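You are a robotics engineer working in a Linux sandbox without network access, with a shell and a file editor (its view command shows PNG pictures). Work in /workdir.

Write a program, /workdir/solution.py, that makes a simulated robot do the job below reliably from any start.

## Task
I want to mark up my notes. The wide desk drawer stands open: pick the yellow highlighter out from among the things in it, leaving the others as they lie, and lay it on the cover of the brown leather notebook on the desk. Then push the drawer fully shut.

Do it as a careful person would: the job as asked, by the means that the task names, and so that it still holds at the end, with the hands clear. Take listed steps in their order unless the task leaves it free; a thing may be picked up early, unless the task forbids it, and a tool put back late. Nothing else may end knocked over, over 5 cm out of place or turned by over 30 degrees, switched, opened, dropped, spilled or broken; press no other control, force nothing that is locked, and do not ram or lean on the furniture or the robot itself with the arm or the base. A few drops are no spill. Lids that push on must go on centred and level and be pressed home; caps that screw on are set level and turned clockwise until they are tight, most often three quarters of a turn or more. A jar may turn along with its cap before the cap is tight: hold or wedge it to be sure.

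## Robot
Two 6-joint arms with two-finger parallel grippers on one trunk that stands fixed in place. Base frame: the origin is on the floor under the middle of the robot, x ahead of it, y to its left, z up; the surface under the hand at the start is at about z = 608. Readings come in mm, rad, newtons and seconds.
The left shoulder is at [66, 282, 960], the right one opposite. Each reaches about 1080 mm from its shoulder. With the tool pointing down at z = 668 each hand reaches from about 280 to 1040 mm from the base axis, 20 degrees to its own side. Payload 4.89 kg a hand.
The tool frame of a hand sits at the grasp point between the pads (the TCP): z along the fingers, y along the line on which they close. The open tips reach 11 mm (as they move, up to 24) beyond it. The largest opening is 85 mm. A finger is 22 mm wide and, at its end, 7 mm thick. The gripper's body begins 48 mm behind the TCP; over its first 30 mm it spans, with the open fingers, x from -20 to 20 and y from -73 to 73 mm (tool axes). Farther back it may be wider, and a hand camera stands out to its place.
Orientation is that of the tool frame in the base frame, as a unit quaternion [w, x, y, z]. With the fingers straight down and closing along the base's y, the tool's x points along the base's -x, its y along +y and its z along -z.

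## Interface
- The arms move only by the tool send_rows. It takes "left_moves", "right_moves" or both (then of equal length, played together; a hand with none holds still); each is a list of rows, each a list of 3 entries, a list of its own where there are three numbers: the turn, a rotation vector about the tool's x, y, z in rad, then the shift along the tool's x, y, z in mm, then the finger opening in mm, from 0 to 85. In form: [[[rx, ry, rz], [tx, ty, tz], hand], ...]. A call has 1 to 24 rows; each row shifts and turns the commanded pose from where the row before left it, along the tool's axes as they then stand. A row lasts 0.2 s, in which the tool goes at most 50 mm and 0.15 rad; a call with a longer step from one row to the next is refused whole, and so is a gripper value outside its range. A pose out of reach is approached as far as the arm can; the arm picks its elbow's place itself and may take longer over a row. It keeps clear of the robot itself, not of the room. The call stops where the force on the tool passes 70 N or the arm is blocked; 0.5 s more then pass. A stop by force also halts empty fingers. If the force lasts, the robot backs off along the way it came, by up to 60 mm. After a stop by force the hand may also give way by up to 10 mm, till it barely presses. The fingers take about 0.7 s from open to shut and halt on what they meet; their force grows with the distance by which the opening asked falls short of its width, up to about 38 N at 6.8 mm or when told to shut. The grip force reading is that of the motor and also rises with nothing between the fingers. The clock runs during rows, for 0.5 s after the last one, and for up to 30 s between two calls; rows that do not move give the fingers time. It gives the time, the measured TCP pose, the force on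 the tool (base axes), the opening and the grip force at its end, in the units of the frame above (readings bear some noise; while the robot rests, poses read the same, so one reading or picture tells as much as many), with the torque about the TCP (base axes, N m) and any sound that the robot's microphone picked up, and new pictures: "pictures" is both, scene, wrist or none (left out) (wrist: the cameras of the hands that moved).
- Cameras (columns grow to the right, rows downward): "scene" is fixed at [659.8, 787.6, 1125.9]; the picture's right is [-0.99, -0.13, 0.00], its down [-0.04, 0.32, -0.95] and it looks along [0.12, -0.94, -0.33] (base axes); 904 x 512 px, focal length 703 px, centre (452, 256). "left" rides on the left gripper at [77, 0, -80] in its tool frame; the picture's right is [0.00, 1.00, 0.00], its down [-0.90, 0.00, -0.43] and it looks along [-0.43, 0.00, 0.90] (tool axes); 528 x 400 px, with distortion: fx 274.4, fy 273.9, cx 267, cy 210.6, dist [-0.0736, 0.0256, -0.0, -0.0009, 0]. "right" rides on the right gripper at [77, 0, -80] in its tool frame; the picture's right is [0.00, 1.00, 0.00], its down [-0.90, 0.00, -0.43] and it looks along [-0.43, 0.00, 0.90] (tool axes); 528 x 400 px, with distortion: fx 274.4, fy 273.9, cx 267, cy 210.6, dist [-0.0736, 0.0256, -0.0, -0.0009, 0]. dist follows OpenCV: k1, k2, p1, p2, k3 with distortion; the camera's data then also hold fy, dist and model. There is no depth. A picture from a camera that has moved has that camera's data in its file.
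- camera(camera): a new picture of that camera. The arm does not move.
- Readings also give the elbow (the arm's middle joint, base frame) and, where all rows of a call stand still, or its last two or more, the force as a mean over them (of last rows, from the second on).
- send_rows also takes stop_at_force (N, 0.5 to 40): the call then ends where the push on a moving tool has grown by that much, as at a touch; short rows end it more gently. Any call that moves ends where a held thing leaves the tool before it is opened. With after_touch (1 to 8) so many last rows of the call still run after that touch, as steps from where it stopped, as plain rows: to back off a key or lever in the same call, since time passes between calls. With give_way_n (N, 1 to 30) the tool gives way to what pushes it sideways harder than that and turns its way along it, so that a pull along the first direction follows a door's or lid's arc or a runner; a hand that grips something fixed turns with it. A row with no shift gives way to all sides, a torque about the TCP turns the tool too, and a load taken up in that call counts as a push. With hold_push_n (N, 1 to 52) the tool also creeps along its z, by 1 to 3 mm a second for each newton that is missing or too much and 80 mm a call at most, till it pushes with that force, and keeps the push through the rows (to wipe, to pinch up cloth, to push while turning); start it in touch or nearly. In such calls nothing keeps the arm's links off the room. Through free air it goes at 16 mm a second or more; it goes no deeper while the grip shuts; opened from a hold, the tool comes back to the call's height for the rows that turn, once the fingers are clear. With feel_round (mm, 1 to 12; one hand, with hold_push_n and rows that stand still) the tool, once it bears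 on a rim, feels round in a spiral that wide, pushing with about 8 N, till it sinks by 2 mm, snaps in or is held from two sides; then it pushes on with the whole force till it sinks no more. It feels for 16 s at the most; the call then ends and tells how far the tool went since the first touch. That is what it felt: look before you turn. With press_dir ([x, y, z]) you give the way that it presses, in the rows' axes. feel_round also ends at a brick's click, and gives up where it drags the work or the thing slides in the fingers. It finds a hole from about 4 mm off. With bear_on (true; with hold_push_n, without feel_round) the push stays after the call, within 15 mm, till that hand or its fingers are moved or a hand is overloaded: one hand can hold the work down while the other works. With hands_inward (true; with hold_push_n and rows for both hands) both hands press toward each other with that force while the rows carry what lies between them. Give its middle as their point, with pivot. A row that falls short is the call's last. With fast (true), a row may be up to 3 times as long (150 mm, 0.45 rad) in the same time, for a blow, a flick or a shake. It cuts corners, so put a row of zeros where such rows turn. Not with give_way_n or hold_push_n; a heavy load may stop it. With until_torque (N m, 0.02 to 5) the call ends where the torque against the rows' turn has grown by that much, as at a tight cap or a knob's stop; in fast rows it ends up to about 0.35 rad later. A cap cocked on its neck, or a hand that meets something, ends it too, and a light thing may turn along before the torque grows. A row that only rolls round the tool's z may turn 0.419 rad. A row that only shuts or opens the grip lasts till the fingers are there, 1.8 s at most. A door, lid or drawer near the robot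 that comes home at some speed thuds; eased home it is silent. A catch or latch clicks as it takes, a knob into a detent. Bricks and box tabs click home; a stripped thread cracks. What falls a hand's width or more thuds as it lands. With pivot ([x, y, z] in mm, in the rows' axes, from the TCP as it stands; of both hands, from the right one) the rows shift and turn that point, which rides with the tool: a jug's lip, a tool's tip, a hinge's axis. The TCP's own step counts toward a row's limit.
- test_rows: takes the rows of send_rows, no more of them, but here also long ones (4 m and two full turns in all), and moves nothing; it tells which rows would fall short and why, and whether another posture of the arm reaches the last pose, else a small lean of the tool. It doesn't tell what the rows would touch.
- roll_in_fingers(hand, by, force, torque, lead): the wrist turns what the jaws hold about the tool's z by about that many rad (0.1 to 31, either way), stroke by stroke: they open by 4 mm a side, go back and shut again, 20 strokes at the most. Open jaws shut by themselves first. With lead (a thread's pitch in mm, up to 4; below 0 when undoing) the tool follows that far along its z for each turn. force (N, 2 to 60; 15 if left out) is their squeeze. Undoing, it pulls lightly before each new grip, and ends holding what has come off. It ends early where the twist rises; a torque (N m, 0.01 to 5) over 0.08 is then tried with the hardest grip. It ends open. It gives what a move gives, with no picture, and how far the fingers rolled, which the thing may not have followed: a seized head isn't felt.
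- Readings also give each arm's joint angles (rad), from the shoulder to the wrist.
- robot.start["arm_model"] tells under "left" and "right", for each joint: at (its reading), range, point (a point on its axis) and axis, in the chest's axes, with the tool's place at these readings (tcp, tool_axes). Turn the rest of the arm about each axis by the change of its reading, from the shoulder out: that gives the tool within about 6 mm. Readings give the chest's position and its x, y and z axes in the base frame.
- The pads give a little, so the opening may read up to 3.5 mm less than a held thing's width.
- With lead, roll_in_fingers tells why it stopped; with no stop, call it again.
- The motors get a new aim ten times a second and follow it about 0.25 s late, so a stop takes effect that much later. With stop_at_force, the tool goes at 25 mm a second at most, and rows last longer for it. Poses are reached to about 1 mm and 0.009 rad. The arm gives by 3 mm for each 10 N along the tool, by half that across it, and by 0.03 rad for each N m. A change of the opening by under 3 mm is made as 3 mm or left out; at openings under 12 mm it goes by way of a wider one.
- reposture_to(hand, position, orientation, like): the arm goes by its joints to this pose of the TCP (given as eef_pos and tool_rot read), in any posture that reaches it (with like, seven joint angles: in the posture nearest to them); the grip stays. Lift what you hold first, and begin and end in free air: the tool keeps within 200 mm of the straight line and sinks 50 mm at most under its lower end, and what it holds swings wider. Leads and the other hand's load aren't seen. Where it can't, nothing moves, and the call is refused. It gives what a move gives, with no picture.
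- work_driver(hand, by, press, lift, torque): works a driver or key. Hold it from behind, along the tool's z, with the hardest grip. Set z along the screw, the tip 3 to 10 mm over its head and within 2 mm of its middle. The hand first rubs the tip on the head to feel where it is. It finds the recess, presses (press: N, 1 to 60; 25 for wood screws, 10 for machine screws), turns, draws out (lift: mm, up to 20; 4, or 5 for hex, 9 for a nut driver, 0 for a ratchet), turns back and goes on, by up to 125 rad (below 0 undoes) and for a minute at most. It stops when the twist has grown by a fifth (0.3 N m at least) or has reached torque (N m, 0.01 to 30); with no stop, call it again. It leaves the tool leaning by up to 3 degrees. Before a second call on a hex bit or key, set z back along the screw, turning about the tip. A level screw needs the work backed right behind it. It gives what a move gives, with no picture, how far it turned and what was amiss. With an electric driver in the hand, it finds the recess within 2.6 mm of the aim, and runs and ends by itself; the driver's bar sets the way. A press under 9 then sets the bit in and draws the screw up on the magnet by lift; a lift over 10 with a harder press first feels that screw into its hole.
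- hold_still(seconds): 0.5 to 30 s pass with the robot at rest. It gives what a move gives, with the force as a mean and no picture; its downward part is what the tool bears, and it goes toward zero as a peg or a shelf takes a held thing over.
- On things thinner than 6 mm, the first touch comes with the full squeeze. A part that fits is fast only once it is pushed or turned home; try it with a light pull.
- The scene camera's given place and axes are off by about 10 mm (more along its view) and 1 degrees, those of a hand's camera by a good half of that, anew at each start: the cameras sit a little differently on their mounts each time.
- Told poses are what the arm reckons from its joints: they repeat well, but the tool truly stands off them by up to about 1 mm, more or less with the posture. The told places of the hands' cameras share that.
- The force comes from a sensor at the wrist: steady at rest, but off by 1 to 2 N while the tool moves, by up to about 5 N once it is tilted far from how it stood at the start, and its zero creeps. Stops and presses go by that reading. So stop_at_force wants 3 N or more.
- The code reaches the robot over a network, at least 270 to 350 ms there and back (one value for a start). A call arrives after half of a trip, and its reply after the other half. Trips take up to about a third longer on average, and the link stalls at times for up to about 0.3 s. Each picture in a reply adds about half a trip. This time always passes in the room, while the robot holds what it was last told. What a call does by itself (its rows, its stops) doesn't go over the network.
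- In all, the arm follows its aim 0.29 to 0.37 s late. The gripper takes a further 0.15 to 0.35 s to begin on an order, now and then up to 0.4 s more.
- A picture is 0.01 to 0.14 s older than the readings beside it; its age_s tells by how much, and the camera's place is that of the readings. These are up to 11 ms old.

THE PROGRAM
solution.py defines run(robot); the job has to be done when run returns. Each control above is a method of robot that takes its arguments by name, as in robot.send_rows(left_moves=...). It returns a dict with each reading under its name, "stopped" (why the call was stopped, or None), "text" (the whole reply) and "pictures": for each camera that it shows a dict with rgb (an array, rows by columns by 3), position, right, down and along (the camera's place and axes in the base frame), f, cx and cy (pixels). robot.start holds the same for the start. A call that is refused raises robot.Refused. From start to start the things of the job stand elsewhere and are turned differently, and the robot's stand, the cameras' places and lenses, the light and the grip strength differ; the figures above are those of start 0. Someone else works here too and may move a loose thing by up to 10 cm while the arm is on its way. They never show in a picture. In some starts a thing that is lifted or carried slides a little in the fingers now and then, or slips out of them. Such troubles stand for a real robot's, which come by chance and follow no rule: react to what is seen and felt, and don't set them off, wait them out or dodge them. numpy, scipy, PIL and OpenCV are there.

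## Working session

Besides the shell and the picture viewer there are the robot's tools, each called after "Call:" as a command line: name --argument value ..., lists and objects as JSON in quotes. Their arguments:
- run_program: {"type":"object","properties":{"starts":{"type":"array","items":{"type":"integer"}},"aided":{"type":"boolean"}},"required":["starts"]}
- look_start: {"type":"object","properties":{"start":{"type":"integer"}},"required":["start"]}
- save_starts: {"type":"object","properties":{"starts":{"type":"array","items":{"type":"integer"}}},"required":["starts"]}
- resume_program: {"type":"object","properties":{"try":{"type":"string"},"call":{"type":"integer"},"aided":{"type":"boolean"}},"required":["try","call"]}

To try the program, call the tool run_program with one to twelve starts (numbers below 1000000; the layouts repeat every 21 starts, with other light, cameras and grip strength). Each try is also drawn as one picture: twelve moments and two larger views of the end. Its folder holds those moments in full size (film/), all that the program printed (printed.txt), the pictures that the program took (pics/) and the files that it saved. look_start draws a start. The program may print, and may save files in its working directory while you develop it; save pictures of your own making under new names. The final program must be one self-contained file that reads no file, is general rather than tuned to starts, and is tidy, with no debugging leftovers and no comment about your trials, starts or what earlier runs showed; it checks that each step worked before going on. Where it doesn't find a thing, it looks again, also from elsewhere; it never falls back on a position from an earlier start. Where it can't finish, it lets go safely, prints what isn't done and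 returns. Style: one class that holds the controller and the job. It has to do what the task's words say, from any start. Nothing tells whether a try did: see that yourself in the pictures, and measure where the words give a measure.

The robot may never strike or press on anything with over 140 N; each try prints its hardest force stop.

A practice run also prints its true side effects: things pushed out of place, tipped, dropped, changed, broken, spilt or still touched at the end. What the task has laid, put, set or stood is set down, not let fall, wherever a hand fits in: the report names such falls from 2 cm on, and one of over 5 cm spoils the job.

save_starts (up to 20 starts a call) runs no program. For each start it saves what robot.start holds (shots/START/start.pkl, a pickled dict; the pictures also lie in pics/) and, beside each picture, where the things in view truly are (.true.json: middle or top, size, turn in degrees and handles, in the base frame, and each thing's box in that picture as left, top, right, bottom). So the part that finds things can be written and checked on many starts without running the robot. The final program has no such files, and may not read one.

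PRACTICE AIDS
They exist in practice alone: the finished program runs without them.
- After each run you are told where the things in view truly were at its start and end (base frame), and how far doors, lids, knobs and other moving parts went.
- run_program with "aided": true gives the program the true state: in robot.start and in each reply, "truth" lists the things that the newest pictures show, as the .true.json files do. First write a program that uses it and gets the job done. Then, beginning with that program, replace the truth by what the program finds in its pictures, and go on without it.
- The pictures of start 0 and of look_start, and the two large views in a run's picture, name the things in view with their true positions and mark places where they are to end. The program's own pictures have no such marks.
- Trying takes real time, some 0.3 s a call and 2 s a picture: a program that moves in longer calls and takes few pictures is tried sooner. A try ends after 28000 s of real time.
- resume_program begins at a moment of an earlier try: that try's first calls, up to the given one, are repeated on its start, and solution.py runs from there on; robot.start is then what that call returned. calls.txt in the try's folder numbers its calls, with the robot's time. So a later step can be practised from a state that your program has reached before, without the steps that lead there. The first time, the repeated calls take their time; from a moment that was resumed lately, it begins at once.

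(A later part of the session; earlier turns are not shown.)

View /workdir/m0.png

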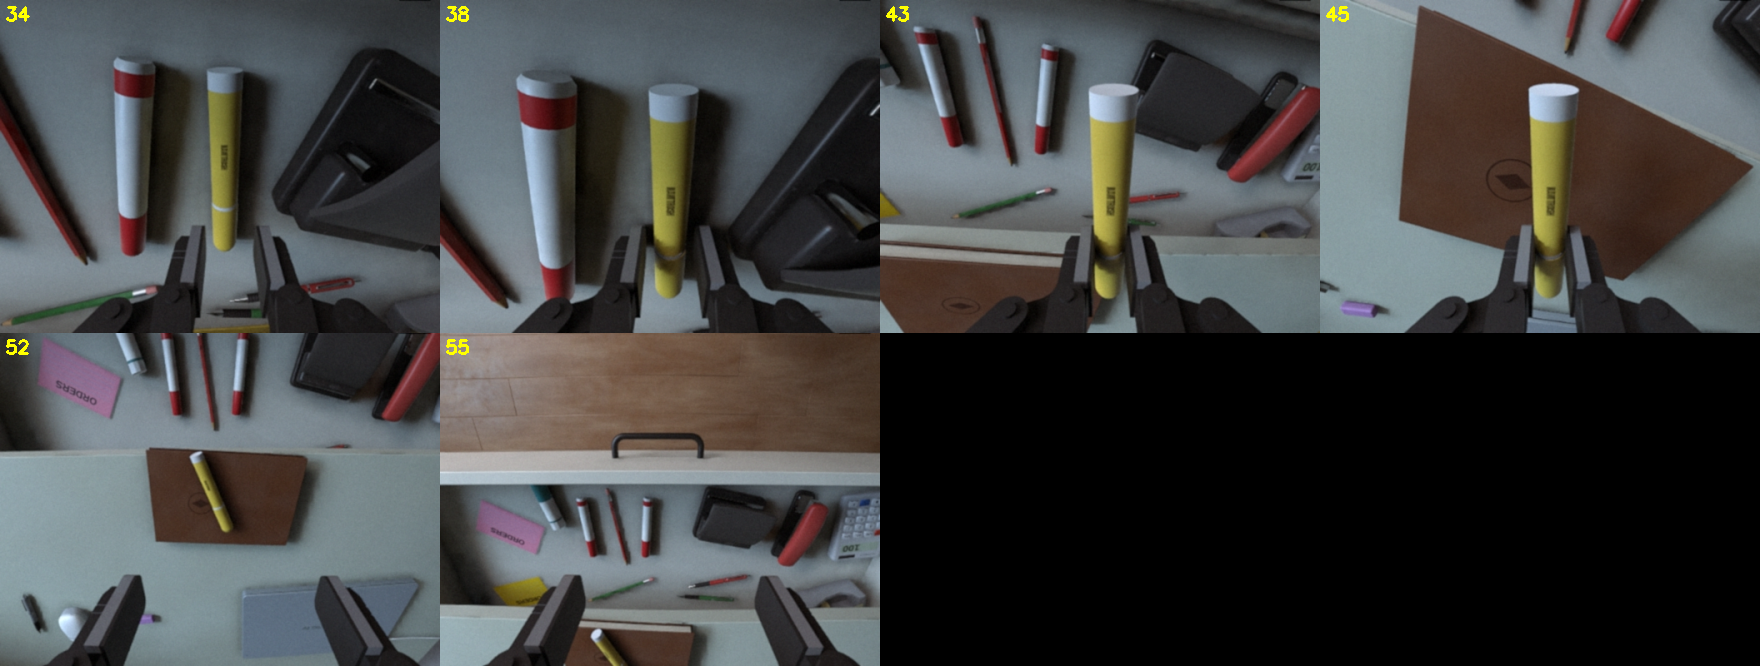

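Call:
run_program --starts '[60,54,55,56,57,58,59,61,62,65,67,68]'

```text
start 60: the program ran to its end; ended at 166 s after 85 calls; force stops 0; side effects: none; picture: runs/025_start60/film.png
truly, at the start (base frame, mm): highlighter middle [780.0, 0.0, 617.0], turned 9.0 degrees; leather notebook middle [951.0, -83.0, 758.0], turned 177.0 degrees; wide desk drawer middle [801.0, -30.0, 636.0], slid to 260.0 (shut 0.0, open 340.0); wide desk drawer key middle [655.0, -464.0, 685.0], turned to -0.0 degrees (shut 0.0, open 90.0); glue stick middle [733.0, -233.0, 620.0], turned -75.0 degrees; stapler arm middle [781.0, 230.0, 649.0], turned to -0.0 degrees (shut 0.0, open 9.0); marker pen middle [780.0, -167.0, 616.0], turned 93.0 degrees; index card middle [790.0, -330.0, 609.0], turned -118.0 degrees; hole punch lever middle [750.0, 102.0, 666.0], turned to -0.0 degrees (shut 0.0, open 16.0); calculator middle [780.0, 370.0, 618.0], turned -83.0 degrees; stapler middle [780.0, 230.0, 624.0], turned -9.0 degrees; pencil middle [790.0, -110.0, 612.0], turned 8.0 degrees; marker cap middle [829.0, -165.0, 616.0], turned 93.0 degrees; marker pen middle [780.0, -53.0, 616.0], turned 86.0 degrees; notebook cover middle [949.0, -83.0, 767.0], turned to -0.0 degrees (shut 0.0, open 170.0)
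truly, at the end (base frame, mm): highlighter middle [936.0, -70.0, 777.0], turned -50.0 degrees; leather notebook middle [951.0, -83.0, 758.0], turned 177.0 degrees; wide desk drawer middle [1061.0, -30.0, 636.0], slid to -0.0 (shut 0.0, open 340.0); notebook cover middle [949.0, -83.0, 767.0], turned to -0.0 degrees (shut 0.0, open 170.0)
truly, parts that move: wide desk drawer slides from 0 (shut) to 340 (open) mm: 260 at the start, -0 to 260 on the way, -0 at the end; wide desk drawer key turns from 0 (shut) to 90 (open) degrees: -0 at the start, -0 to -0 on the way, -0 at the end; stapler arm turns from 0 (shut) to 9 (open) degrees: -0 at the start, -0 to -0 on the way, -0 at the end; hole punch lever turns from 0 (shut) to 16 (open) degrees: -0 at the start, -0 to -0 on the way, -0 at the end; notebook cover turns from 0 (shut) to 170 (open) degrees: -0 at the start, -0 to -0 on the way, -0 at the end
Done: the highlighter lies on the notebook and the drawer is shut.

start 54: the program ran to its end; ended at 156 s after 86 calls; force stops 0; side effects: none; picture: runs/025_start54/film.png
truly, at the start (base frame, mm): highlighter middle [780.0, 0.0, 617.0], turned 9.0 degrees; leather notebook middle [978.0, 56.0, 758.0], turned -33.0 degrees; wide desk drawer middle [801.0, -29.0, 636.0], slid to 260.0 (shut 0.0, open 340.0); wide desk drawer key middle [655.0, -464.0, 685.0], turned to -0.0 degrees (shut 0.0, open 90.0); glue stick middle [733.0, -233.0, 620.0], turned -75.0 degrees; index card middle [790.0, -330.0, 609.0], turned -118.0 degrees; marker pen middle [780.0, -167.0, 616.0], turned 93.0 degrees; marker cap middle [829.0, -165.0, 616.0], turned 93.0 degrees; hole punch lever middle [750.0, 102.0, 666.0], turned to -0.0 degrees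 (shut 0.0, open 16.0); pencil middle [790.0, -110.0, 612.0], turned 8.0 degrees; stapler arm middle [781.0, 230.0, 649.0], turned to -0.0 degrees (shut 0.0, open 9.0); index card middle [970.0, -350.0, 609.0], turned -73.0 degrees
truly, at the end (base frame, mm): highlighter middle [971.0, 55.0, 777.0], turned 10.0 degrees; leather notebook middle [978.0, 56.0, 758.0], turned -33.0 degrees; wide desk drawer middle [1061.0, -29.0, 636.0], slid to -0.0 (shut 0.0, open 340.0); notebook cover middle [980.0, 55.0, 767.0], turned to -0.0 degrees (shut 0.0, open 170.0); laptop lid middle [1271.0, 138.0, 765.0], turned to -0.0 degrees (shut 0.0, open 110.0)
truly, parts that move: wide desk drawer slides from 0 (shut) to 340 (open) mm: 260 at the start, -0 to 260 on the way, -0 at the end; wide desk drawer key turns from 0 (shut) to 90 (open) degrees: -0 at the start, -0 to -0 on the way, -0 at the end; hole punch lever turns from 0 (shut) to 16 (open) degrees: -0 at the start, -0 to -0 on the way, -0 at the end; stapler arm turns from 0 (shut) to 9 (open) degrees: -0 at the start, -0 to -0 on the way, -0 at the end; notebook cover turns from 0 (shut) to 170 (open) degrees: -0 at the start, -0 to -0 on the way, -0 at the end; laptop lid turns from 0 (shut) to 110 (open) degrees: -0 at the start, -0 to -0 on the way, -0 at the end
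Done: the highlighter lies on the notebook and the drawer is shut.

start 55: the program ran to its end; ended at 161 s after 85 calls; force stops 0; side effects: none; picture: runs/025_start55/film.png
truly, at the start (base frame, mm): highlighter middle [780.0, 0.0, 617.0], turned 9.0 degrees; leather notebook middle [1015.0, 62.0, 758.0], turned 2.0 degrees; wide desk drawer middle [801.0, -30.0, 636.0], slid to 260.0 (shut 0.0, open 340.0); wide desk drawer key middle [655.0, -464.0, 685.0], turned to -0.0 degrees (shut 0.0, open 90.0); glue stick middle [733.0, -233.0, 620.0], turned -75.0 degrees; stapler arm middle [781.0, 230.0, 649.0], turned to -0.0 degrees (shut 0.0, open 9.0); index card middle [790.0, -330.0, 609.0], turned -118.0 degrees; hole punch lever middle [750.0, 102.0, 666.0], turned to -0.0 degrees (shut 0.0, open 16.0); marker pen middle [780.0, -167.0, 616.0], turned 93.0 degrees; marker cap middle [829.0, -165.0, 616.0], turned 93.0 degrees; stapler middle [780.0, 230.0, 624.0], turned -9.0 degrees; calculator middle [780.0, 370.0, 618.0], turned -83.0 degrees; pencil middle [790.0, -110.0, 612.0], turned 8.0 degrees; hole punch middle [760.0, 100.0, 627.0], turned -102.0 degrees
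truly, at the end (base frame, mm): highlighter middle [1006.0, 69.0, 777.0], turned 10.0 degrees; leather notebook middle [1015.0, 62.0, 758.0], turned 2.0 degrees; wide desk drawer middle [1061.0, -30.0, 636.0], slid to -0.0 (shut 0.0, open 340.0); notebook cover middle [1017.0, 62.0, 767.0], turned to -0.0 degrees (shut 0.0, open 170.0); laptop lid middle [1271.0, 137.0, 765.0], turned to -0.0 degrees (shut 0.0, open 110.0); laptop middle [1271.0, 137.0, 756.0], turned -87.0 degrees
truly, parts that move: wide desk drawer slides from 0 (shut) to 340 (open) mm: 260 at the start, -0 to 260 on the way, -0 at the end; wide desk drawer key turns from 0 (shut) to 90 (open) degrees: -0 at the start, -0 to -0 on the way, -0 at the end; stapler arm turns from 0 (shut) to 9 (open) degrees: -0 at the start, -0 to -0 on the way, -0 at the end; hole punch lever turns from 0 (shut) to 16 (open) degrees: -0 at the start, -0 to -0 on the way, -0 at the end; notebook cover turns from 0 (shut) to 170 (open) degrees: -0 at the start, -0 to -0 on the way, -0 at the end; laptop lid turns from 0 (shut) to 110 (open) degrees: -0 at the start, -0 to -0 on the way, -0 at the end
Done: the highlighter lies on the notebook and the drawer is shut.

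start 56: the program ran to its end; ended at 164 s after 86 calls; force stops 0; side effects: none; picture: runs/025_start56/film.png
truly, at the start (base frame, mm): highlighter middle [516.0, -516.0, 617.0], turned -36.0 degrees; leather notebook middle [767.0, -539.0, 758.0], turned 59.0 degrees; wide desk drawer middle [510.0, -552.0, 636.0], slid to 260.0 (shut 0.0, open 340.0); marker pen middle [398.0, -634.0, 616.0], turned 48.0 degrees; marker cap middle [434.0, -667.0, 616.0], turned 48.0 degrees; glue stick middle [319.0, -647.0, 620.0], turned -120.0 degrees; pencil middle [446.0, -601.0, 612.0], turned -37.0 degrees; marker pen middle [479.0, -554.0, 616.0], turned 41.0 degrees; marker cap middle [511.0, -590.0, 616.0], turned 41.0 degrees; pencil middle [552.0, -721.0, 612.0], turned -110.0 degrees; index card middle [290.0, -757.0, 609.0], turned -163.0 degrees; hole punch lever middle [567.0, -423.0, 666.0], turned to -0.0 degrees (shut 0.0, open 16.0); notebook cover middle [768.0, -537.0, 767.0], turned to -0.0 degrees (shut 0.0, open 170.0); hole punch middle [573.0, -431.0, 627.0], turned -147.0 degrees; wide desk drawer key middle [100.0, -756.0, 685.0], turned to -0.0 degrees (shut 0.0, open 90.0); index card middle [403.0, -898.0, 609.0], turned -118.0 degrees
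truly, at the end (base frame, mm): highlighter middle [766.0, -535.0, 777.0], turned -30.0 degrees; leather notebook middle [767.0, -539.0, 758.0], turned 59.0 degrees; wide desk drawer middle [694.0, -735.0, 636.0], slid to -0.0 (shut 0.0, open 340.0); notebook cover middle [768.0, -537.0, 767.0], turned to -0.0 degrees (shut 0.0, open 170.0); hole punch lever middle [751.0, -606.0, 666.0], turned to -0.0 degrees (shut 0.0, open 16.0); stapler arm middle [864.0, -538.0, 649.0], turned to -0.0 degrees (shut 0.0, open 9.0); hole punch middle [757.0, -615.0, 627.0], turned -147.0 degrees; stapler middle [863.0, -537.0, 624.0], turned -54.0 degrees; laptop lid middle [961.0, -766.0, 765.0], turned to -0.0 degrees (shut 0.0, open 110.0); laptop middle [961.0, -766.0, 756.0], turned -132.0 degrees
truly, parts that move: wide desk drawer slides from 0 (shut) to 340 (open) mm: 260 at the start, -0 to 260 on the way, -0 at the end; hole punch lever turns from 0 (shut) to 16 (open) degrees: -0 at the start, -0 to -0 on the way, -0 at the end; notebook cover turns from 0 (shut) to 170 (open) degrees: -0 at the start, -0 to -0 on the way, -0 at the end; wide desk drawer key turns from 0 (shut) to 90 (open) degrees: -0 at the start, -0 to -0 on the way, -0 at the end; stapler arm turns from 0 (shut) to 9 (open) degrees: -0 at the start, -0 to -0 on the way, -0 at the end; laptop lid turns from 0 (shut) to 110 (open) degrees: -0 at the start, -0 to -0 on the way, -0 at the end
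Done: the highlighter lies on the notebook and the drawer is shut.

start 57: the program ran to its end; ended at 215 s after 118 calls; force stops 0; side effects: none; picture: runs/025_start57/film.png
truly, at the start (base frame, mm): highlighter middle [797.0, -11.0, 616.0], turned -88.0 degrees; leather notebook middle [945.0, -205.0, 758.0], turned 174.0 degrees; wide desk drawer middle [751.0, -80.0, 636.0], slid to 260.0 (shut 0.0, open 340.0); hole punch lever middle [700.0, 52.0, 666.0], turned to -0.0 degrees (shut 0.0, open 16.0); stapler arm middle [731.0, 180.0, 649.0], turned to -0.0 degrees (shut 0.0, open 9.0); wide desk drawer key middle [605.0, -514.0, 685.0], turned to -0.0 degrees (shut 0.0, open 90.0); hole punch middle [710.0, 50.0, 627.0], turned -102.0 degrees; stapler middle [730.0, 180.0, 624.0], turned -9.0 degrees; glue stick middle [683.0, -283.0, 620.0], turned -75.0 degrees; calculator middle [730.0, 320.0, 618.0], turned -83.0 degrees; marker pen middle [730.0, -217.0, 616.0], turned 93.0 degrees
truly, at the end (base frame, mm): highlighter middle [934.0, -202.0, 777.0], turned -20.0 degrees; leather notebook middle [945.0, -205.0, 758.0], turned 174.0 degrees; wide desk drawer middle [1011.0, -80.0, 636.0], slid to -0.0 (shut 0.0, open 340.0); notebook cover middle [943.0, -205.0, 767.0], turned to -0.0 degrees (shut 0.0, open 170.0); glue stick middle [943.0, -283.0, 621.0], turned -75.0 degrees; memory stick middle [1145.0, -364.0, 754.0], turned -20.0 degrees; marker pen middle [990.0, -217.0, 617.0], turned 93.0 degrees; pencil middle [1000.0, -160.0, 612.0], turned 8.0 degrees; eraser middle [1193.0, -306.0, 755.0], turned -82.0 degrees; marker pen middle [990.0, -103.0, 616.0], turned 86.0 degrees; marker cap middle [1039.0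, -215.0, 617.0], turned 93.0 degrees; marker cap middle [1039.0, -106.0, 616.0], turned 86.0 degrees; hole punch lever middle [960.0, 52.0, 666.0], turned to -0.0 degrees (shut 0.0, open 16.0); wide desk drawer key middle [865.0, -514.0, 685.0], turned to -0.0 degrees (shut 0.0, open 90.0); index card middle [1000.0, -380.0, 609.0], turned -118.0 degrees
truly, parts that move: wide desk drawer slides from 0 (shut) to 340 (open) mm: 260 at the start, -0 to 333.4 on the way, -0 at the end; hole punch lever turns from 0 (shut) to 16 (open) degrees: -0 at the start, -0 to -0 on the way, -0 at the end; stapler arm turns from 0 (shut) to 9 (open) degrees: -0 at the start, -0 to -0 on the way, -0 at the end; wide desk drawer key turns from 0 (shut) to 90 (open) degrees: -0 at the start, -0 to -0 on the way, -0 at the end; notebook cover turns from 0 (shut) to 170 (open) degrees: -0 at the start, -0 to -0 on the way, -0 at the end
Done: the highlighter lies on the notebook and the drawer is shut.

start 58: the program ran to its end; ended at 236 s after 131 calls; force stops 0; side effects: none; picture: runs/025_start58/film.png
truly, at the start (base frame, mm): highlighter middle [780.0, 0.0, 617.0], turned 9.0 degrees; leather notebook middle [985.0, 107.0, 758.0], turned -24.0 degrees; wide desk drawer middle [801.0, -30.0, 636.0], slid to 260.0 (shut 0.0, open 340.0); wide desk drawer key middle [655.0, -464.0, 685.0], turned to -0.0 degrees (shut 0.0, open 90.0); stapler arm middle [781.0, 230.0, 649.0], turned to -0.0 degrees (shut 0.0, open 9.0); calculator middle [780.0, 370.0, 618.0], turned -83.0 degrees; stapler middle [780.0, 230.0, 624.0], turned -9.0 degrees; glue stick middle [733.0, -233.0, 620.0], turned -75.0 degrees; hole punch lever middle [750.0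, 102.0, 666.0], turned to -0.0 degrees (shut 0.0, open 16.0); notebook cover middle [987.0, 106.0, 767.0], turned to -0.0 degrees (shut 0.0, open 170.0); marker pen middle [780.0, -167.0, 616.0], turned 93.0 degrees
truly, at the end (base frame, mm): highlighter middle [976.0, 112.0, 777.0], turned -10.0 degrees; leather notebook middle [985.0, 107.0, 758.0], turned -24.0 degrees; wide desk drawer middle [1061.0, -30.0, 636.0], slid to -0.0 (shut 0.0, open 340.0); notebook cover middle [987.0, 106.0, 767.0], turned to -0.0 degrees (shut 0.0, open 170.0); laptop lid middle [1271.0, 137.0, 765.0], turned to -0.0 degrees (shut 0.0, open 110.0); laptop middle [1271.0, 137.0, 756.0], turned -87.0 degrees
truly, parts that move: wide desk drawer slides from 0 (shut) to 340 (open) mm: 260 at the start, -0 to 260 on the way, -0 at the end; wide desk drawer key turns from 0 (shut) to 90 (open) degrees: -0 at the start, -0 to -0 on the way, -0 at the end; stapler arm turns from 0 (shut) to 9 (open) degrees: -0 at the start, -0 to -0 on the way, -0 at the end; hole punch lever turns from 0 (shut) to 16 (open) degrees: -0 at the start, -0 to -0 on the way, -0 at the end; notebook cover turns from 0 (shut) to 170 (open) degrees: -0 at the start, -0 to -0 on the way, -0 at the end; laptop lid turns from 0 (shut) to 110 (open) degrees: -0 at the start, -0 to -0 on the way, -0 at the end
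Setback: the highlighter has moved.
Done: the highlighter lies on the notebook and the drawer is shut.

start 59: the program ran to its end; ended at 210 s after 120 calls; force stops 0; side effects: none; picture: runs/025_start59/film.png
truly, at the start (base frame, mm): highlighter middle [680.0, 0.0, 617.0], turned 9.0 degrees; leather notebook middle [887.0, 163.0, 758.0], turned -111.0 degrees; wide desk drawer middle [701.0, -30.0, 636.0], slid to 260.0 (shut 0.0, open 340.0); wide desk drawer key middle [555.0, -464.0, 685.0], turned to -0.0 degrees (shut 0.0, open 90.0); stapler arm middle [681.0, 230.0, 649.0], turned to -0.0 degrees (shut 0.0, open 9.0); notebook cover middle [887.0, 161.0, 767.0], turned to -0.0 degrees (shut 0.0, open 170.0); hole punch lever middle [650.0, 102.0, 666.0], turned to -0.0 degrees (shut 0.0, open 16.0); glue stick middle [633.0, -233.0, 620.0], turned -75.0 degrees; index card middle [690.0, -330.0, 609.0], turned -118.0 degrees; stapler middle [680.0, 230.0, 624.0], turned -9.0 degrees; calculator middle [680.0, 370.0, 618.0], turned -83.0 degrees; marker pen middle [680.0, -167.0, 616.0], turned 93.0 degrees; marker cap middle [729.0, -165.0, 616.0], turned 93.0 degrees; hole punch middle [660.0, 100.0, 627.0], turned -102.0 degrees; pencil middle [690.0, -110.0, 612.0], turned 8.0 degrees; index card middle [870.0, -350.0, 609.0], turned -73.0 degrees
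truly, at the end (base frame, mm): highlighter middle [883.0, 160.0, 777.0], turned 20.0 degrees; leather notebook middle [887.0, 163.0, 758.0], turned -111.0 degrees; wide desk drawer middle [961.0, -30.0, 636.0], slid to -0.0 (shut 0.0, open 340.0); notebook cover middle [887.0, 161.0, 767.0], turned to -0.0 degrees (shut 0.0, open 170.0); laptop lid middle [1171.0, 137.0, 765.0], turned to -0.0 degrees (shut 0.0, open 110.0); laptop middle [1171.0, 137.0, 756.0], turned -87.0 degrees
truly, parts that move: wide desk drawer slides from 0 (shut) to 340 (open) mm: 260 at the start, -0 to 260 on the way, -0 at the end; wide desk drawer key turns from 0 (shut) to 90 (open) degrees: -0 at the start, -0 to -0 on the way, -0 at the end; stapler arm turns from 0 (shut) to 9 (open) degrees: -0 at the start, -0 to -0 on the way, -0 at the end; notebook cover turns from 0 (shut) to 170 (open) degrees: -0 at the start, -0 to -0 on the way, -0 at the end; hole punch lever turns from 0 (shut) to 16 (open) degrees: -0 at the start, -0 to -0 on the way, -0 at the end; laptop lid turns from 0 (shut) to 110 (open) degrees: -0 at the start, -0 to -0 on the way, -0 at the end
Setback: the highlighter has moved.
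Done: the highlighter lies on the notebook and the drawer is shut.

start 61: the program ran to its end; ended at 213 s after 119 calls; force stops 0; side effects: none; picture: runs/025_start61/film.png
truly, at the start (base frame, mm): highlighter middle [780.0, 0.0, 617.0], turned 9.0 degrees; leather notebook middle [961.0, 112.0, 758.0], turned 154.0 degrees; wide desk drawer middle [801.0, -30.0, 636.0], slid to 260.0 (shut 0.0, open 340.0); wide desk drawer key middle [655.0, -464.0, 685.0], turned to -0.0 degrees (shut 0.0, open 90.0); stapler arm middle [781.0, 230.0, 649.0], turned to -0.0 degrees (shut 0.0, open 9.0); glue stick middle [733.0, -233.0, 620.0], turned -75.0 degrees; calculator middle [780.0, 370.0, 618.0], turned -83.0 degrees; marker pen middle [780.0, -167.0, 616.0], turned 93.0 degrees; stapler middle [780.0, 230.0, 624.0], turned -9.0 degrees; index card middle [790.0, -330.0, 609.0], turned -118.0 degrees; hole punch lever middle [750.0, 102.0, 666.0], turned to -0.0 degrees (shut 0.0, open 16.0); notebook cover middle [959.0, 113.0, 767.0], turned to -0.0 degrees (shut 0.0, open 170.0); pencil middle [790.0, -110.0, 612.0], turned 8.0 degrees; marker cap middle [829.0, -165.0, 616.0], turned 93.0 degrees; marker pen middle [780.0, -53.0, 616.0], turned 86.0 degrees; tape dispenser middle [970.0, 340.0, 644.0], turned -70.0 degrees
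truly, at the end (base frame, mm): highlighter middle [954.0, 116.0, 777.0], turned -1.0 degrees; leather notebook middle [961.0, 112.0, 758.0], turned 154.0 degrees; wide desk drawer middle [1061.0, -30.0, 636.0], slid to -0.0 (shut 0.0, open 340.0); notebook cover middle [959.0, 113.0, 767.0], turned to -0.0 degrees (shut 0.0, open 170.0); laptop lid middle [1271.0, 137.0, 765.0], turned to -0.0 degrees (shut 0.0, open 110.0)
truly, parts that move: wide desk drawer slides from 0 (shut) to 340 (open) mm: 260 at the start, -0 to 260 on the way, -0 at the end; wide desk drawer key turns from 0 (shut) to 90 (open) degrees: -0 at the start, -0 to -0 on the way, -0 at the end; stapler arm turns from 0 (shut) to 9 (open) degrees: -0 at the start, -0 to -0 on the way, -0 at the end; hole punch lever turns from 0 (shut) to 16 (open) degrees: -0 at the start, -0 to -0 on the way, -0 at the end; notebook cover turns from 0 (shut) to 170 (open) degrees: -0 at the start, -0 to -0 on the way, -0 at the end; laptop lid turns from 0 (shut) to 110 (open) degrees: -0 at the start, -0 to -0 on the way, -0 at the end
Setback: the highlighter has moved.
Done: the highlighter lies on the notebook and the drawer is shut.

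start 62: the program ran to its end; ended at 156 s after 84 calls; force stops 0; side effects: none; picture: runs/025_start62/film.png
truly, at the start (base frame, mm): highlighter middle [680.0, 0.0, 617.0], turned 9.0 degrees; leather notebook middle [935.0, -147.0, 758.0], turned -172.0 degrees; wide desk drawer middle [701.0, -30.0, 636.0], slid to 260.0 (shut 0.0, open 340.0); stapler arm middle [681.0, 230.0, 649.0], turned to -0.0 degrees (shut 0.0, open 9.0); hole punch lever middle [650.0, 102.0, 666.0], turned to -0.0 degrees (shut 0.0, open 16.0); stapler middle [680.0, 230.0, 624.0], turned -9.0 degrees; glue stick middle [633.0, -233.0, 620.0], turned -75.0 degrees; wide desk drawer key middle [555.0, -464.0, 685.0], turned to -0.0 degrees (shut 0.0, open 90.0); calculator middle [680.0, 370.0, 618.0], turned -83.0 degrees; marker pen middle [680.0, -167.0, 616.0], turned 93.0 degrees; notebook cover middle [933.0, -147.0, 767.0], turned to -0.0 degrees (shut 0.0, open 170.0); index card middle [690.0, -330.0, 609.0], turned -118.0 degrees; marker cap middle [729.0, -165.0, 616.0], turned 93.0 degrees; tape dispenser middle [870.0, 340.0, 644.0], turned -70.0 degrees; hole punch middle [660.0, 100.0, 627.0], turned -102.0 degrees; pencil middle [690.0, -110.0, 612.0], turned 8.0 degrees
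truly, at the end (base frame, mm): highlighter middle [934.0, -146.0, 777.0], turned -140.0 degrees; leather notebook middle [935.0, -147.0, 758.0], turned -172.0 degrees; wide desk drawer middle [961.0, -30.0, 636.0], slid to -0.0 (shut 0.0, open 340.0); notebook cover middle [933.0, -147.0, 767.0], turned to -0.0 degrees (shut 0.0, open 170.0); memory stick middle [1095.0, -314.0, 754.0], turned -20.0 degrees; eraser middle [1143.0, -256.0, 755.0], turned -82.0 degrees; marker pen middle [940.0, -167.0, 617.0], turned 93.0 degrees; pencil middle [950.0, -110.0, 612.0], turned 8.0 degrees; marker pen middle [940.0, -53.0, 617.0], turned 86.0 degrees; marker cap middle [989.0, -165.0, 617.0], turned 93.0 degrees; marker cap middle [989.0, -56.0, 617.0], turned 86.0 degrees; hole punch lever middle [910.0, 102.0, 666.0], turned to -0.0 degrees (shut 0.0, open 16.0); mouse battery cover middle [1138.0, -403.0, 777.0], turned -82.0 degrees; wide desk drawer key middle [815.0, -464.0, 685.0], turned to -0.0 degrees (shut 0.0, open 90.0); left mouse button middle [1183.0, -383.0, 775.0], slid to -0.0 (shut 0.0, open 1.0)
truly, parts that move: wide desk drawer slides from 0 (shut) to 340 (open) mm: 260 at the start, -0 to 260 on the way, -0 at the end; stapler arm turns from 0 (shut) to 9 (open) degrees: -0 at the start, -0 to -0 on the way, -0 at the end; hole punch lever turns from 0 (shut) to 16 (open) degrees: -0 at the start, -0 to -0 on the way, -0 at the end; wide desk drawer key turns from 0 (shut) to 90 (open) degrees: -0 at the start, -0 to -0 on the way, -0 at the end; notebook cover turns from 0 (shut) to 170 (open) degrees: -0 at the start, -0 to -0 on the way, -0 at the end; left mouse button slides from 0 (shut) to 1 (open) mm: -0 at the start, -0 to -0 on the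 way, -0 at the end
Done: the highlighter lies on the notebook and the drawer is shut.

start 65: the program ran to its end; ended at 150 s after 80 calls; force stops 0; side effects: none; picture: runs/025_start65/film.png
truly, at the start (base frame, mm): highlighter middle [780.0, -50.0, 617.0], turned 9.0 degrees; leather notebook middle [991.0, -221.0, 758.0], turned -69.0 degrees; wide desk drawer middle [801.0, -79.0, 636.0], slid to 260.0 (shut 0.0, open 340.0); wide desk drawer key middle [655.0, -514.0, 685.0], turned to -0.0 degrees (shut 0.0, open 90.0); glue stick middle [733.0, -283.0, 620.0], turned -75.0 degrees; index card middle [790.0, -380.0, 609.0], turned -118.0 degrees; stapler arm middle [781.0, 180.0, 649.0], turned to -0.0 degrees (shut 0.0, open 9.0); marker pen middle [780.0, -217.0, 616.0], turned 93.0 degrees; hole punch lever middle [750.0, 52.0, 666.0], turned to -0.0 degrees (shut 0.0, open 16.0); notebook cover middle [991.0, -223.0, 767.0], turned to -0.0 degrees (shut 0.0, open 170.0); marker cap middle [829.0, -215.0, 616.0], turned 93.0 degrees; stapler middle [780.0, 180.0, 624.0], turned -9.0 degrees; pencil middle [790.0, -160.0, 612.0], turned 8.0 degrees; hole punch middle [760.0, 50.0, 627.0], turned -102.0 degrees; calculator middle [780.0, 320.0, 618.0], turned -83.0 degrees; index card middle [970.0, -400.0, 609.0], turned -73.0 degrees
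truly, at the end (base frame, mm): highlighter middle [991.0, -221.0, 777.0], turned -151.0 degrees; leather notebook middle [991.0, -221.0, 758.0], turned -69.0 degrees; wide desk drawer middle [1061.0, -79.0, 636.0], slid to -0.0 (shut 0.0, open 340.0); notebook cover middle [991.0, -223.0, 767.0], turned to -0.0 degrees (shut 0.0, open 170.0); glue stick middle [993.0, -283.0, 621.0], turned -75.0 degrees; marker pen middle [1040.0, -217.0, 617.0], turned 93.0 degrees; memory stick middle [1195.0, -363.0, 754.0], turned -20.0 degrees; pencil middle [1050.0, -160.0, 612.0], turned 8.0 degrees; marker pen middle [1040.0, -103.0, 617.0], turned 86.0 degrees; eraser middle [1244.0, -305.0, 755.0], turned -82.0 degrees; marker cap middle [1089.0, -215.0, 617.0], turned 93.0 degrees; wide desk drawer key middle [915.0, -514.0, 685.0], turned to -0.0 degrees (shut 0.0, open 90.0); marker cap middle [1089.0, -106.0, 617.0], turned 86.0 degrees; index card middle [1050.0, -380.0, 609.0], turned -118.0 degrees; hole punch lever middle [1010.0, 52.0, 666.0], turned to -0.0 degrees (shut 0.0, open 16.0)
truly, parts that move: wide desk drawer slides from 0 (shut) to 340 (open) mm: 260 at the start, -0 to 260 on the way, -0 at the end; wide desk drawer key turns from 0 (shut) to 90 (open) degrees: -0 at the start, -0 to -0 on the way, -0 at the end; stapler arm turns from 0 (shut) to 9 (open) degrees: -0 at the start, -0 to -0 on the way, -0 at the end; hole punch lever turns from 0 (shut) to 16 (open) degrees: -0 at the start, -0 to -0 on the way, -0 at the end; notebook cover turns from 0 (shut) to 170 (open) degrees: -0 at the start, -0 to -0 on the way, -0 at the end
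Done: the highlighter lies on the notebook and the drawer is shut.

start 67: the program ran to its end; ended at 156 s after 90 calls; force stops 0; side effects: none; picture: runs/025_start67/film.png
truly, at the start (base frame, mm): highlighter middle [730.0, 0.0, 617.0], turned 9.0 degrees; leather notebook middle [935.0, -59.0, 758.0], turned 98.0 degrees; wide desk drawer middle [751.0, -30.0, 636.0], slid to 260.0 (shut 0.0, open 340.0); hole punch lever middle [700.0, 102.0, 666.0], turned to -0.0 degrees (shut 0.0, open 16.0); stapler arm middle [731.0, 230.0, 649.0], turned to -0.0 degrees (shut 0.0, open 9.0); glue stick middle [683.0, -233.0, 620.0], turned -75.0 degrees; wide desk drawer key middle [605.0, -464.0, 685.0], turned to -0.0 degrees (shut 0.0, open 90.0); marker pen middle [730.0, -167.0, 616.0], turned 93.0 degrees; index card middle [740.0, -330.0, 609.0], turned -118.0 degrees; marker cap middle [779.0, -165.0, 616.0], turned 93.0 degrees; notebook cover middle [935.0, -57.0, 767.0], turned to -0.0 degrees (shut 0.0, open 170.0); hole punch middle [710.0, 100.0, 627.0], turned -102.0 degrees; stapler middle [730.0, 230.0, 624.0], turned -9.0 degrees; pencil middle [740.0, -110.0, 612.0], turned 8.0 degrees; marker pen middle [730.0, -53.0, 616.0], turned 86.0 degrees; marker cap middle [779.0, -56.0, 616.0], turned 86.0 degrees
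truly, at the end (base frame, mm): highlighter middle [916.0, -61.0, 777.0], turned 10.0 degrees; leather notebook middle [935.0, -59.0, 758.0], turned 98.0 degrees; wide desk drawer middle [1011.0, -30.0, 636.0], slid to -0.0 (shut 0.0, open 340.0); notebook cover middle [935.0, -57.0, 767.0], turned to -0.0 degrees (shut 0.0, open 170.0); hole punch lever middle [960.0, 102.0, 666.0], turned to -0.0 degrees (shut 0.0, open 16.0); marker pen middle [990.0, -53.0, 617.0], turned 86.0 degrees; pencil middle [1000.0, -110.0, 612.0], turned 8.0 degrees; marker pen middle [990.0, -167.0, 617.0], turned 93.0 degrees; glue stick middle [943.0, -233.0, 621.0], turned -75.0 degrees; marker cap middle [1039.0, -56.0, 617.0], turned 86.0 degrees; hole punch middle [970.0, 100.0, 627.0], turned -102.0 degrees; marker cap middle [1039.0, -165.0, 617.0], turned 93.0 degrees; memory stick middle [1145.0, -314.0, 754.0], turned -20.0 degrees
truly, parts that move: wide desk drawer slides from 0 (shut) to 340 (open) mm: 260 at the start, -0 to 260 on the way, -0 at the end; hole punch lever turns from 0 (shut) to 16 (open) degrees: -0 at the start, -0 to -0 on the way, -0 at the end; stapler arm turns from 0 (shut) to 9 (open) degrees: -0 at the start, -0 to -0 on the way, -0 at the end; wide desk drawer key turns from 0 (shut) to 90 (open) degrees: -0 at the start, -0 to -0 on the way, -0 at the end; notebook cover turns from 0 (shut) to 170 (open) degrees: -0 at the start, -0 to -0 on the way, -0 at the end
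Done: the highlighter lies on the notebook and the drawer is shut.

start 68: the program ran to its end; ended at 206 s after 119 calls; force stops 0; side effects: none; picture: runs/025_start68/film.png
truly, at the start (base frame, mm): highlighter middle [784.0, -2.0, 616.0], turned 1.0 degrees; leather notebook middle [938.0, 24.0, 758.0], turned -70.0 degrees; wide desk drawer middle [751.0, -30.0, 636.0], slid to 260.0 (shut 0.0, open 340.0); wide desk drawer key middle [605.0, -464.0, 685.0], turned to -0.0 degrees (shut 0.0, open 90.0); stapler arm middle [731.0, 230.0, 649.0], turned to -0.0 degrees (shut 0.0, open 9.0); hole punch lever middle [700.0, 102.0, 666.0], turned to -0.0 degrees (shut 0.0, open 16.0); glue stick middle [683.0, -233.0, 620.0], turned -75.0 degrees; stapler middle [730.0, 230.0, 624.0], turned -9.0 degrees; hole punch middle [710.0, 100.0, 627.0], turned -102.0 degrees; index card middle [740.0, -330.0, 609.0], turned -118.0 degrees; calculator middle [730.0, 370.0, 618.0], turned -83.0 degrees; marker pen middle [730.0, -167.0, 616.0], turned 93.0 degrees; notebook cover middle [938.0, 22.0, 767.0], turned to -0.0 degrees (shut 0.0, open 170.0); marker cap middle [779.0, -165.0, 616.0], turned 93.0 degrees; pencil middle [740.0, -110.0, 612.0], turned 8.0 degrees; pen middle [870.0, 100.0, 613.0], turned -76.0 degrees
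truly, at the end (base frame, mm): highlighter middle [940.0, 21.0, 777.0], turned 140.0 degrees; leather notebook middle [938.0, 24.0, 758.0], turned -70.0 degrees; wide desk drawer middle [1011.0, -30.0, 636.0], slid to -0.0 (shut 0.0, open 340.0); notebook cover middle [938.0, 22.0, 767.0], turned to -0.0 degrees (shut 0.0, open 170.0); laptop lid middle [1221.0, 137.0, 765.0], turned to -0.0 degrees (shut 0.0, open 110.0); laptop middle [1221.0, 137.0, 756.0], turned -87.0 degrees
truly, parts that move: wide desk drawer slides from 0 (shut) to 340 (open) mm: 260 at the start, -0 to 260 on the way, -0 at the end; wide desk drawer key turns from 0 (shut) to 90 (open) degrees: -0 at the start, -0 to -0 on the way, -0 at the end; stapler arm turns from 0 (shut) to 9 (open) degrees: -0 at the start, -0 to -0 on the way, -0 at the end; hole punch lever turns from 0 (shut) to 16 (open) degrees: -0 at the start, -0 to -0 on the way, -0 at the end; notebook cover turns from 0 (shut) to 170 (open) degrees: -0 at the start, -0 to -0 on the way, -0 at the end; laptop lid turns from 0 (shut) to 110 (open) degrees: -0 at the start, -0 to -0 on the way, -0 at the end
Setback: the highlighter has moved.
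Done: the highlighter lies on the notebook and the drawer is shut.
```

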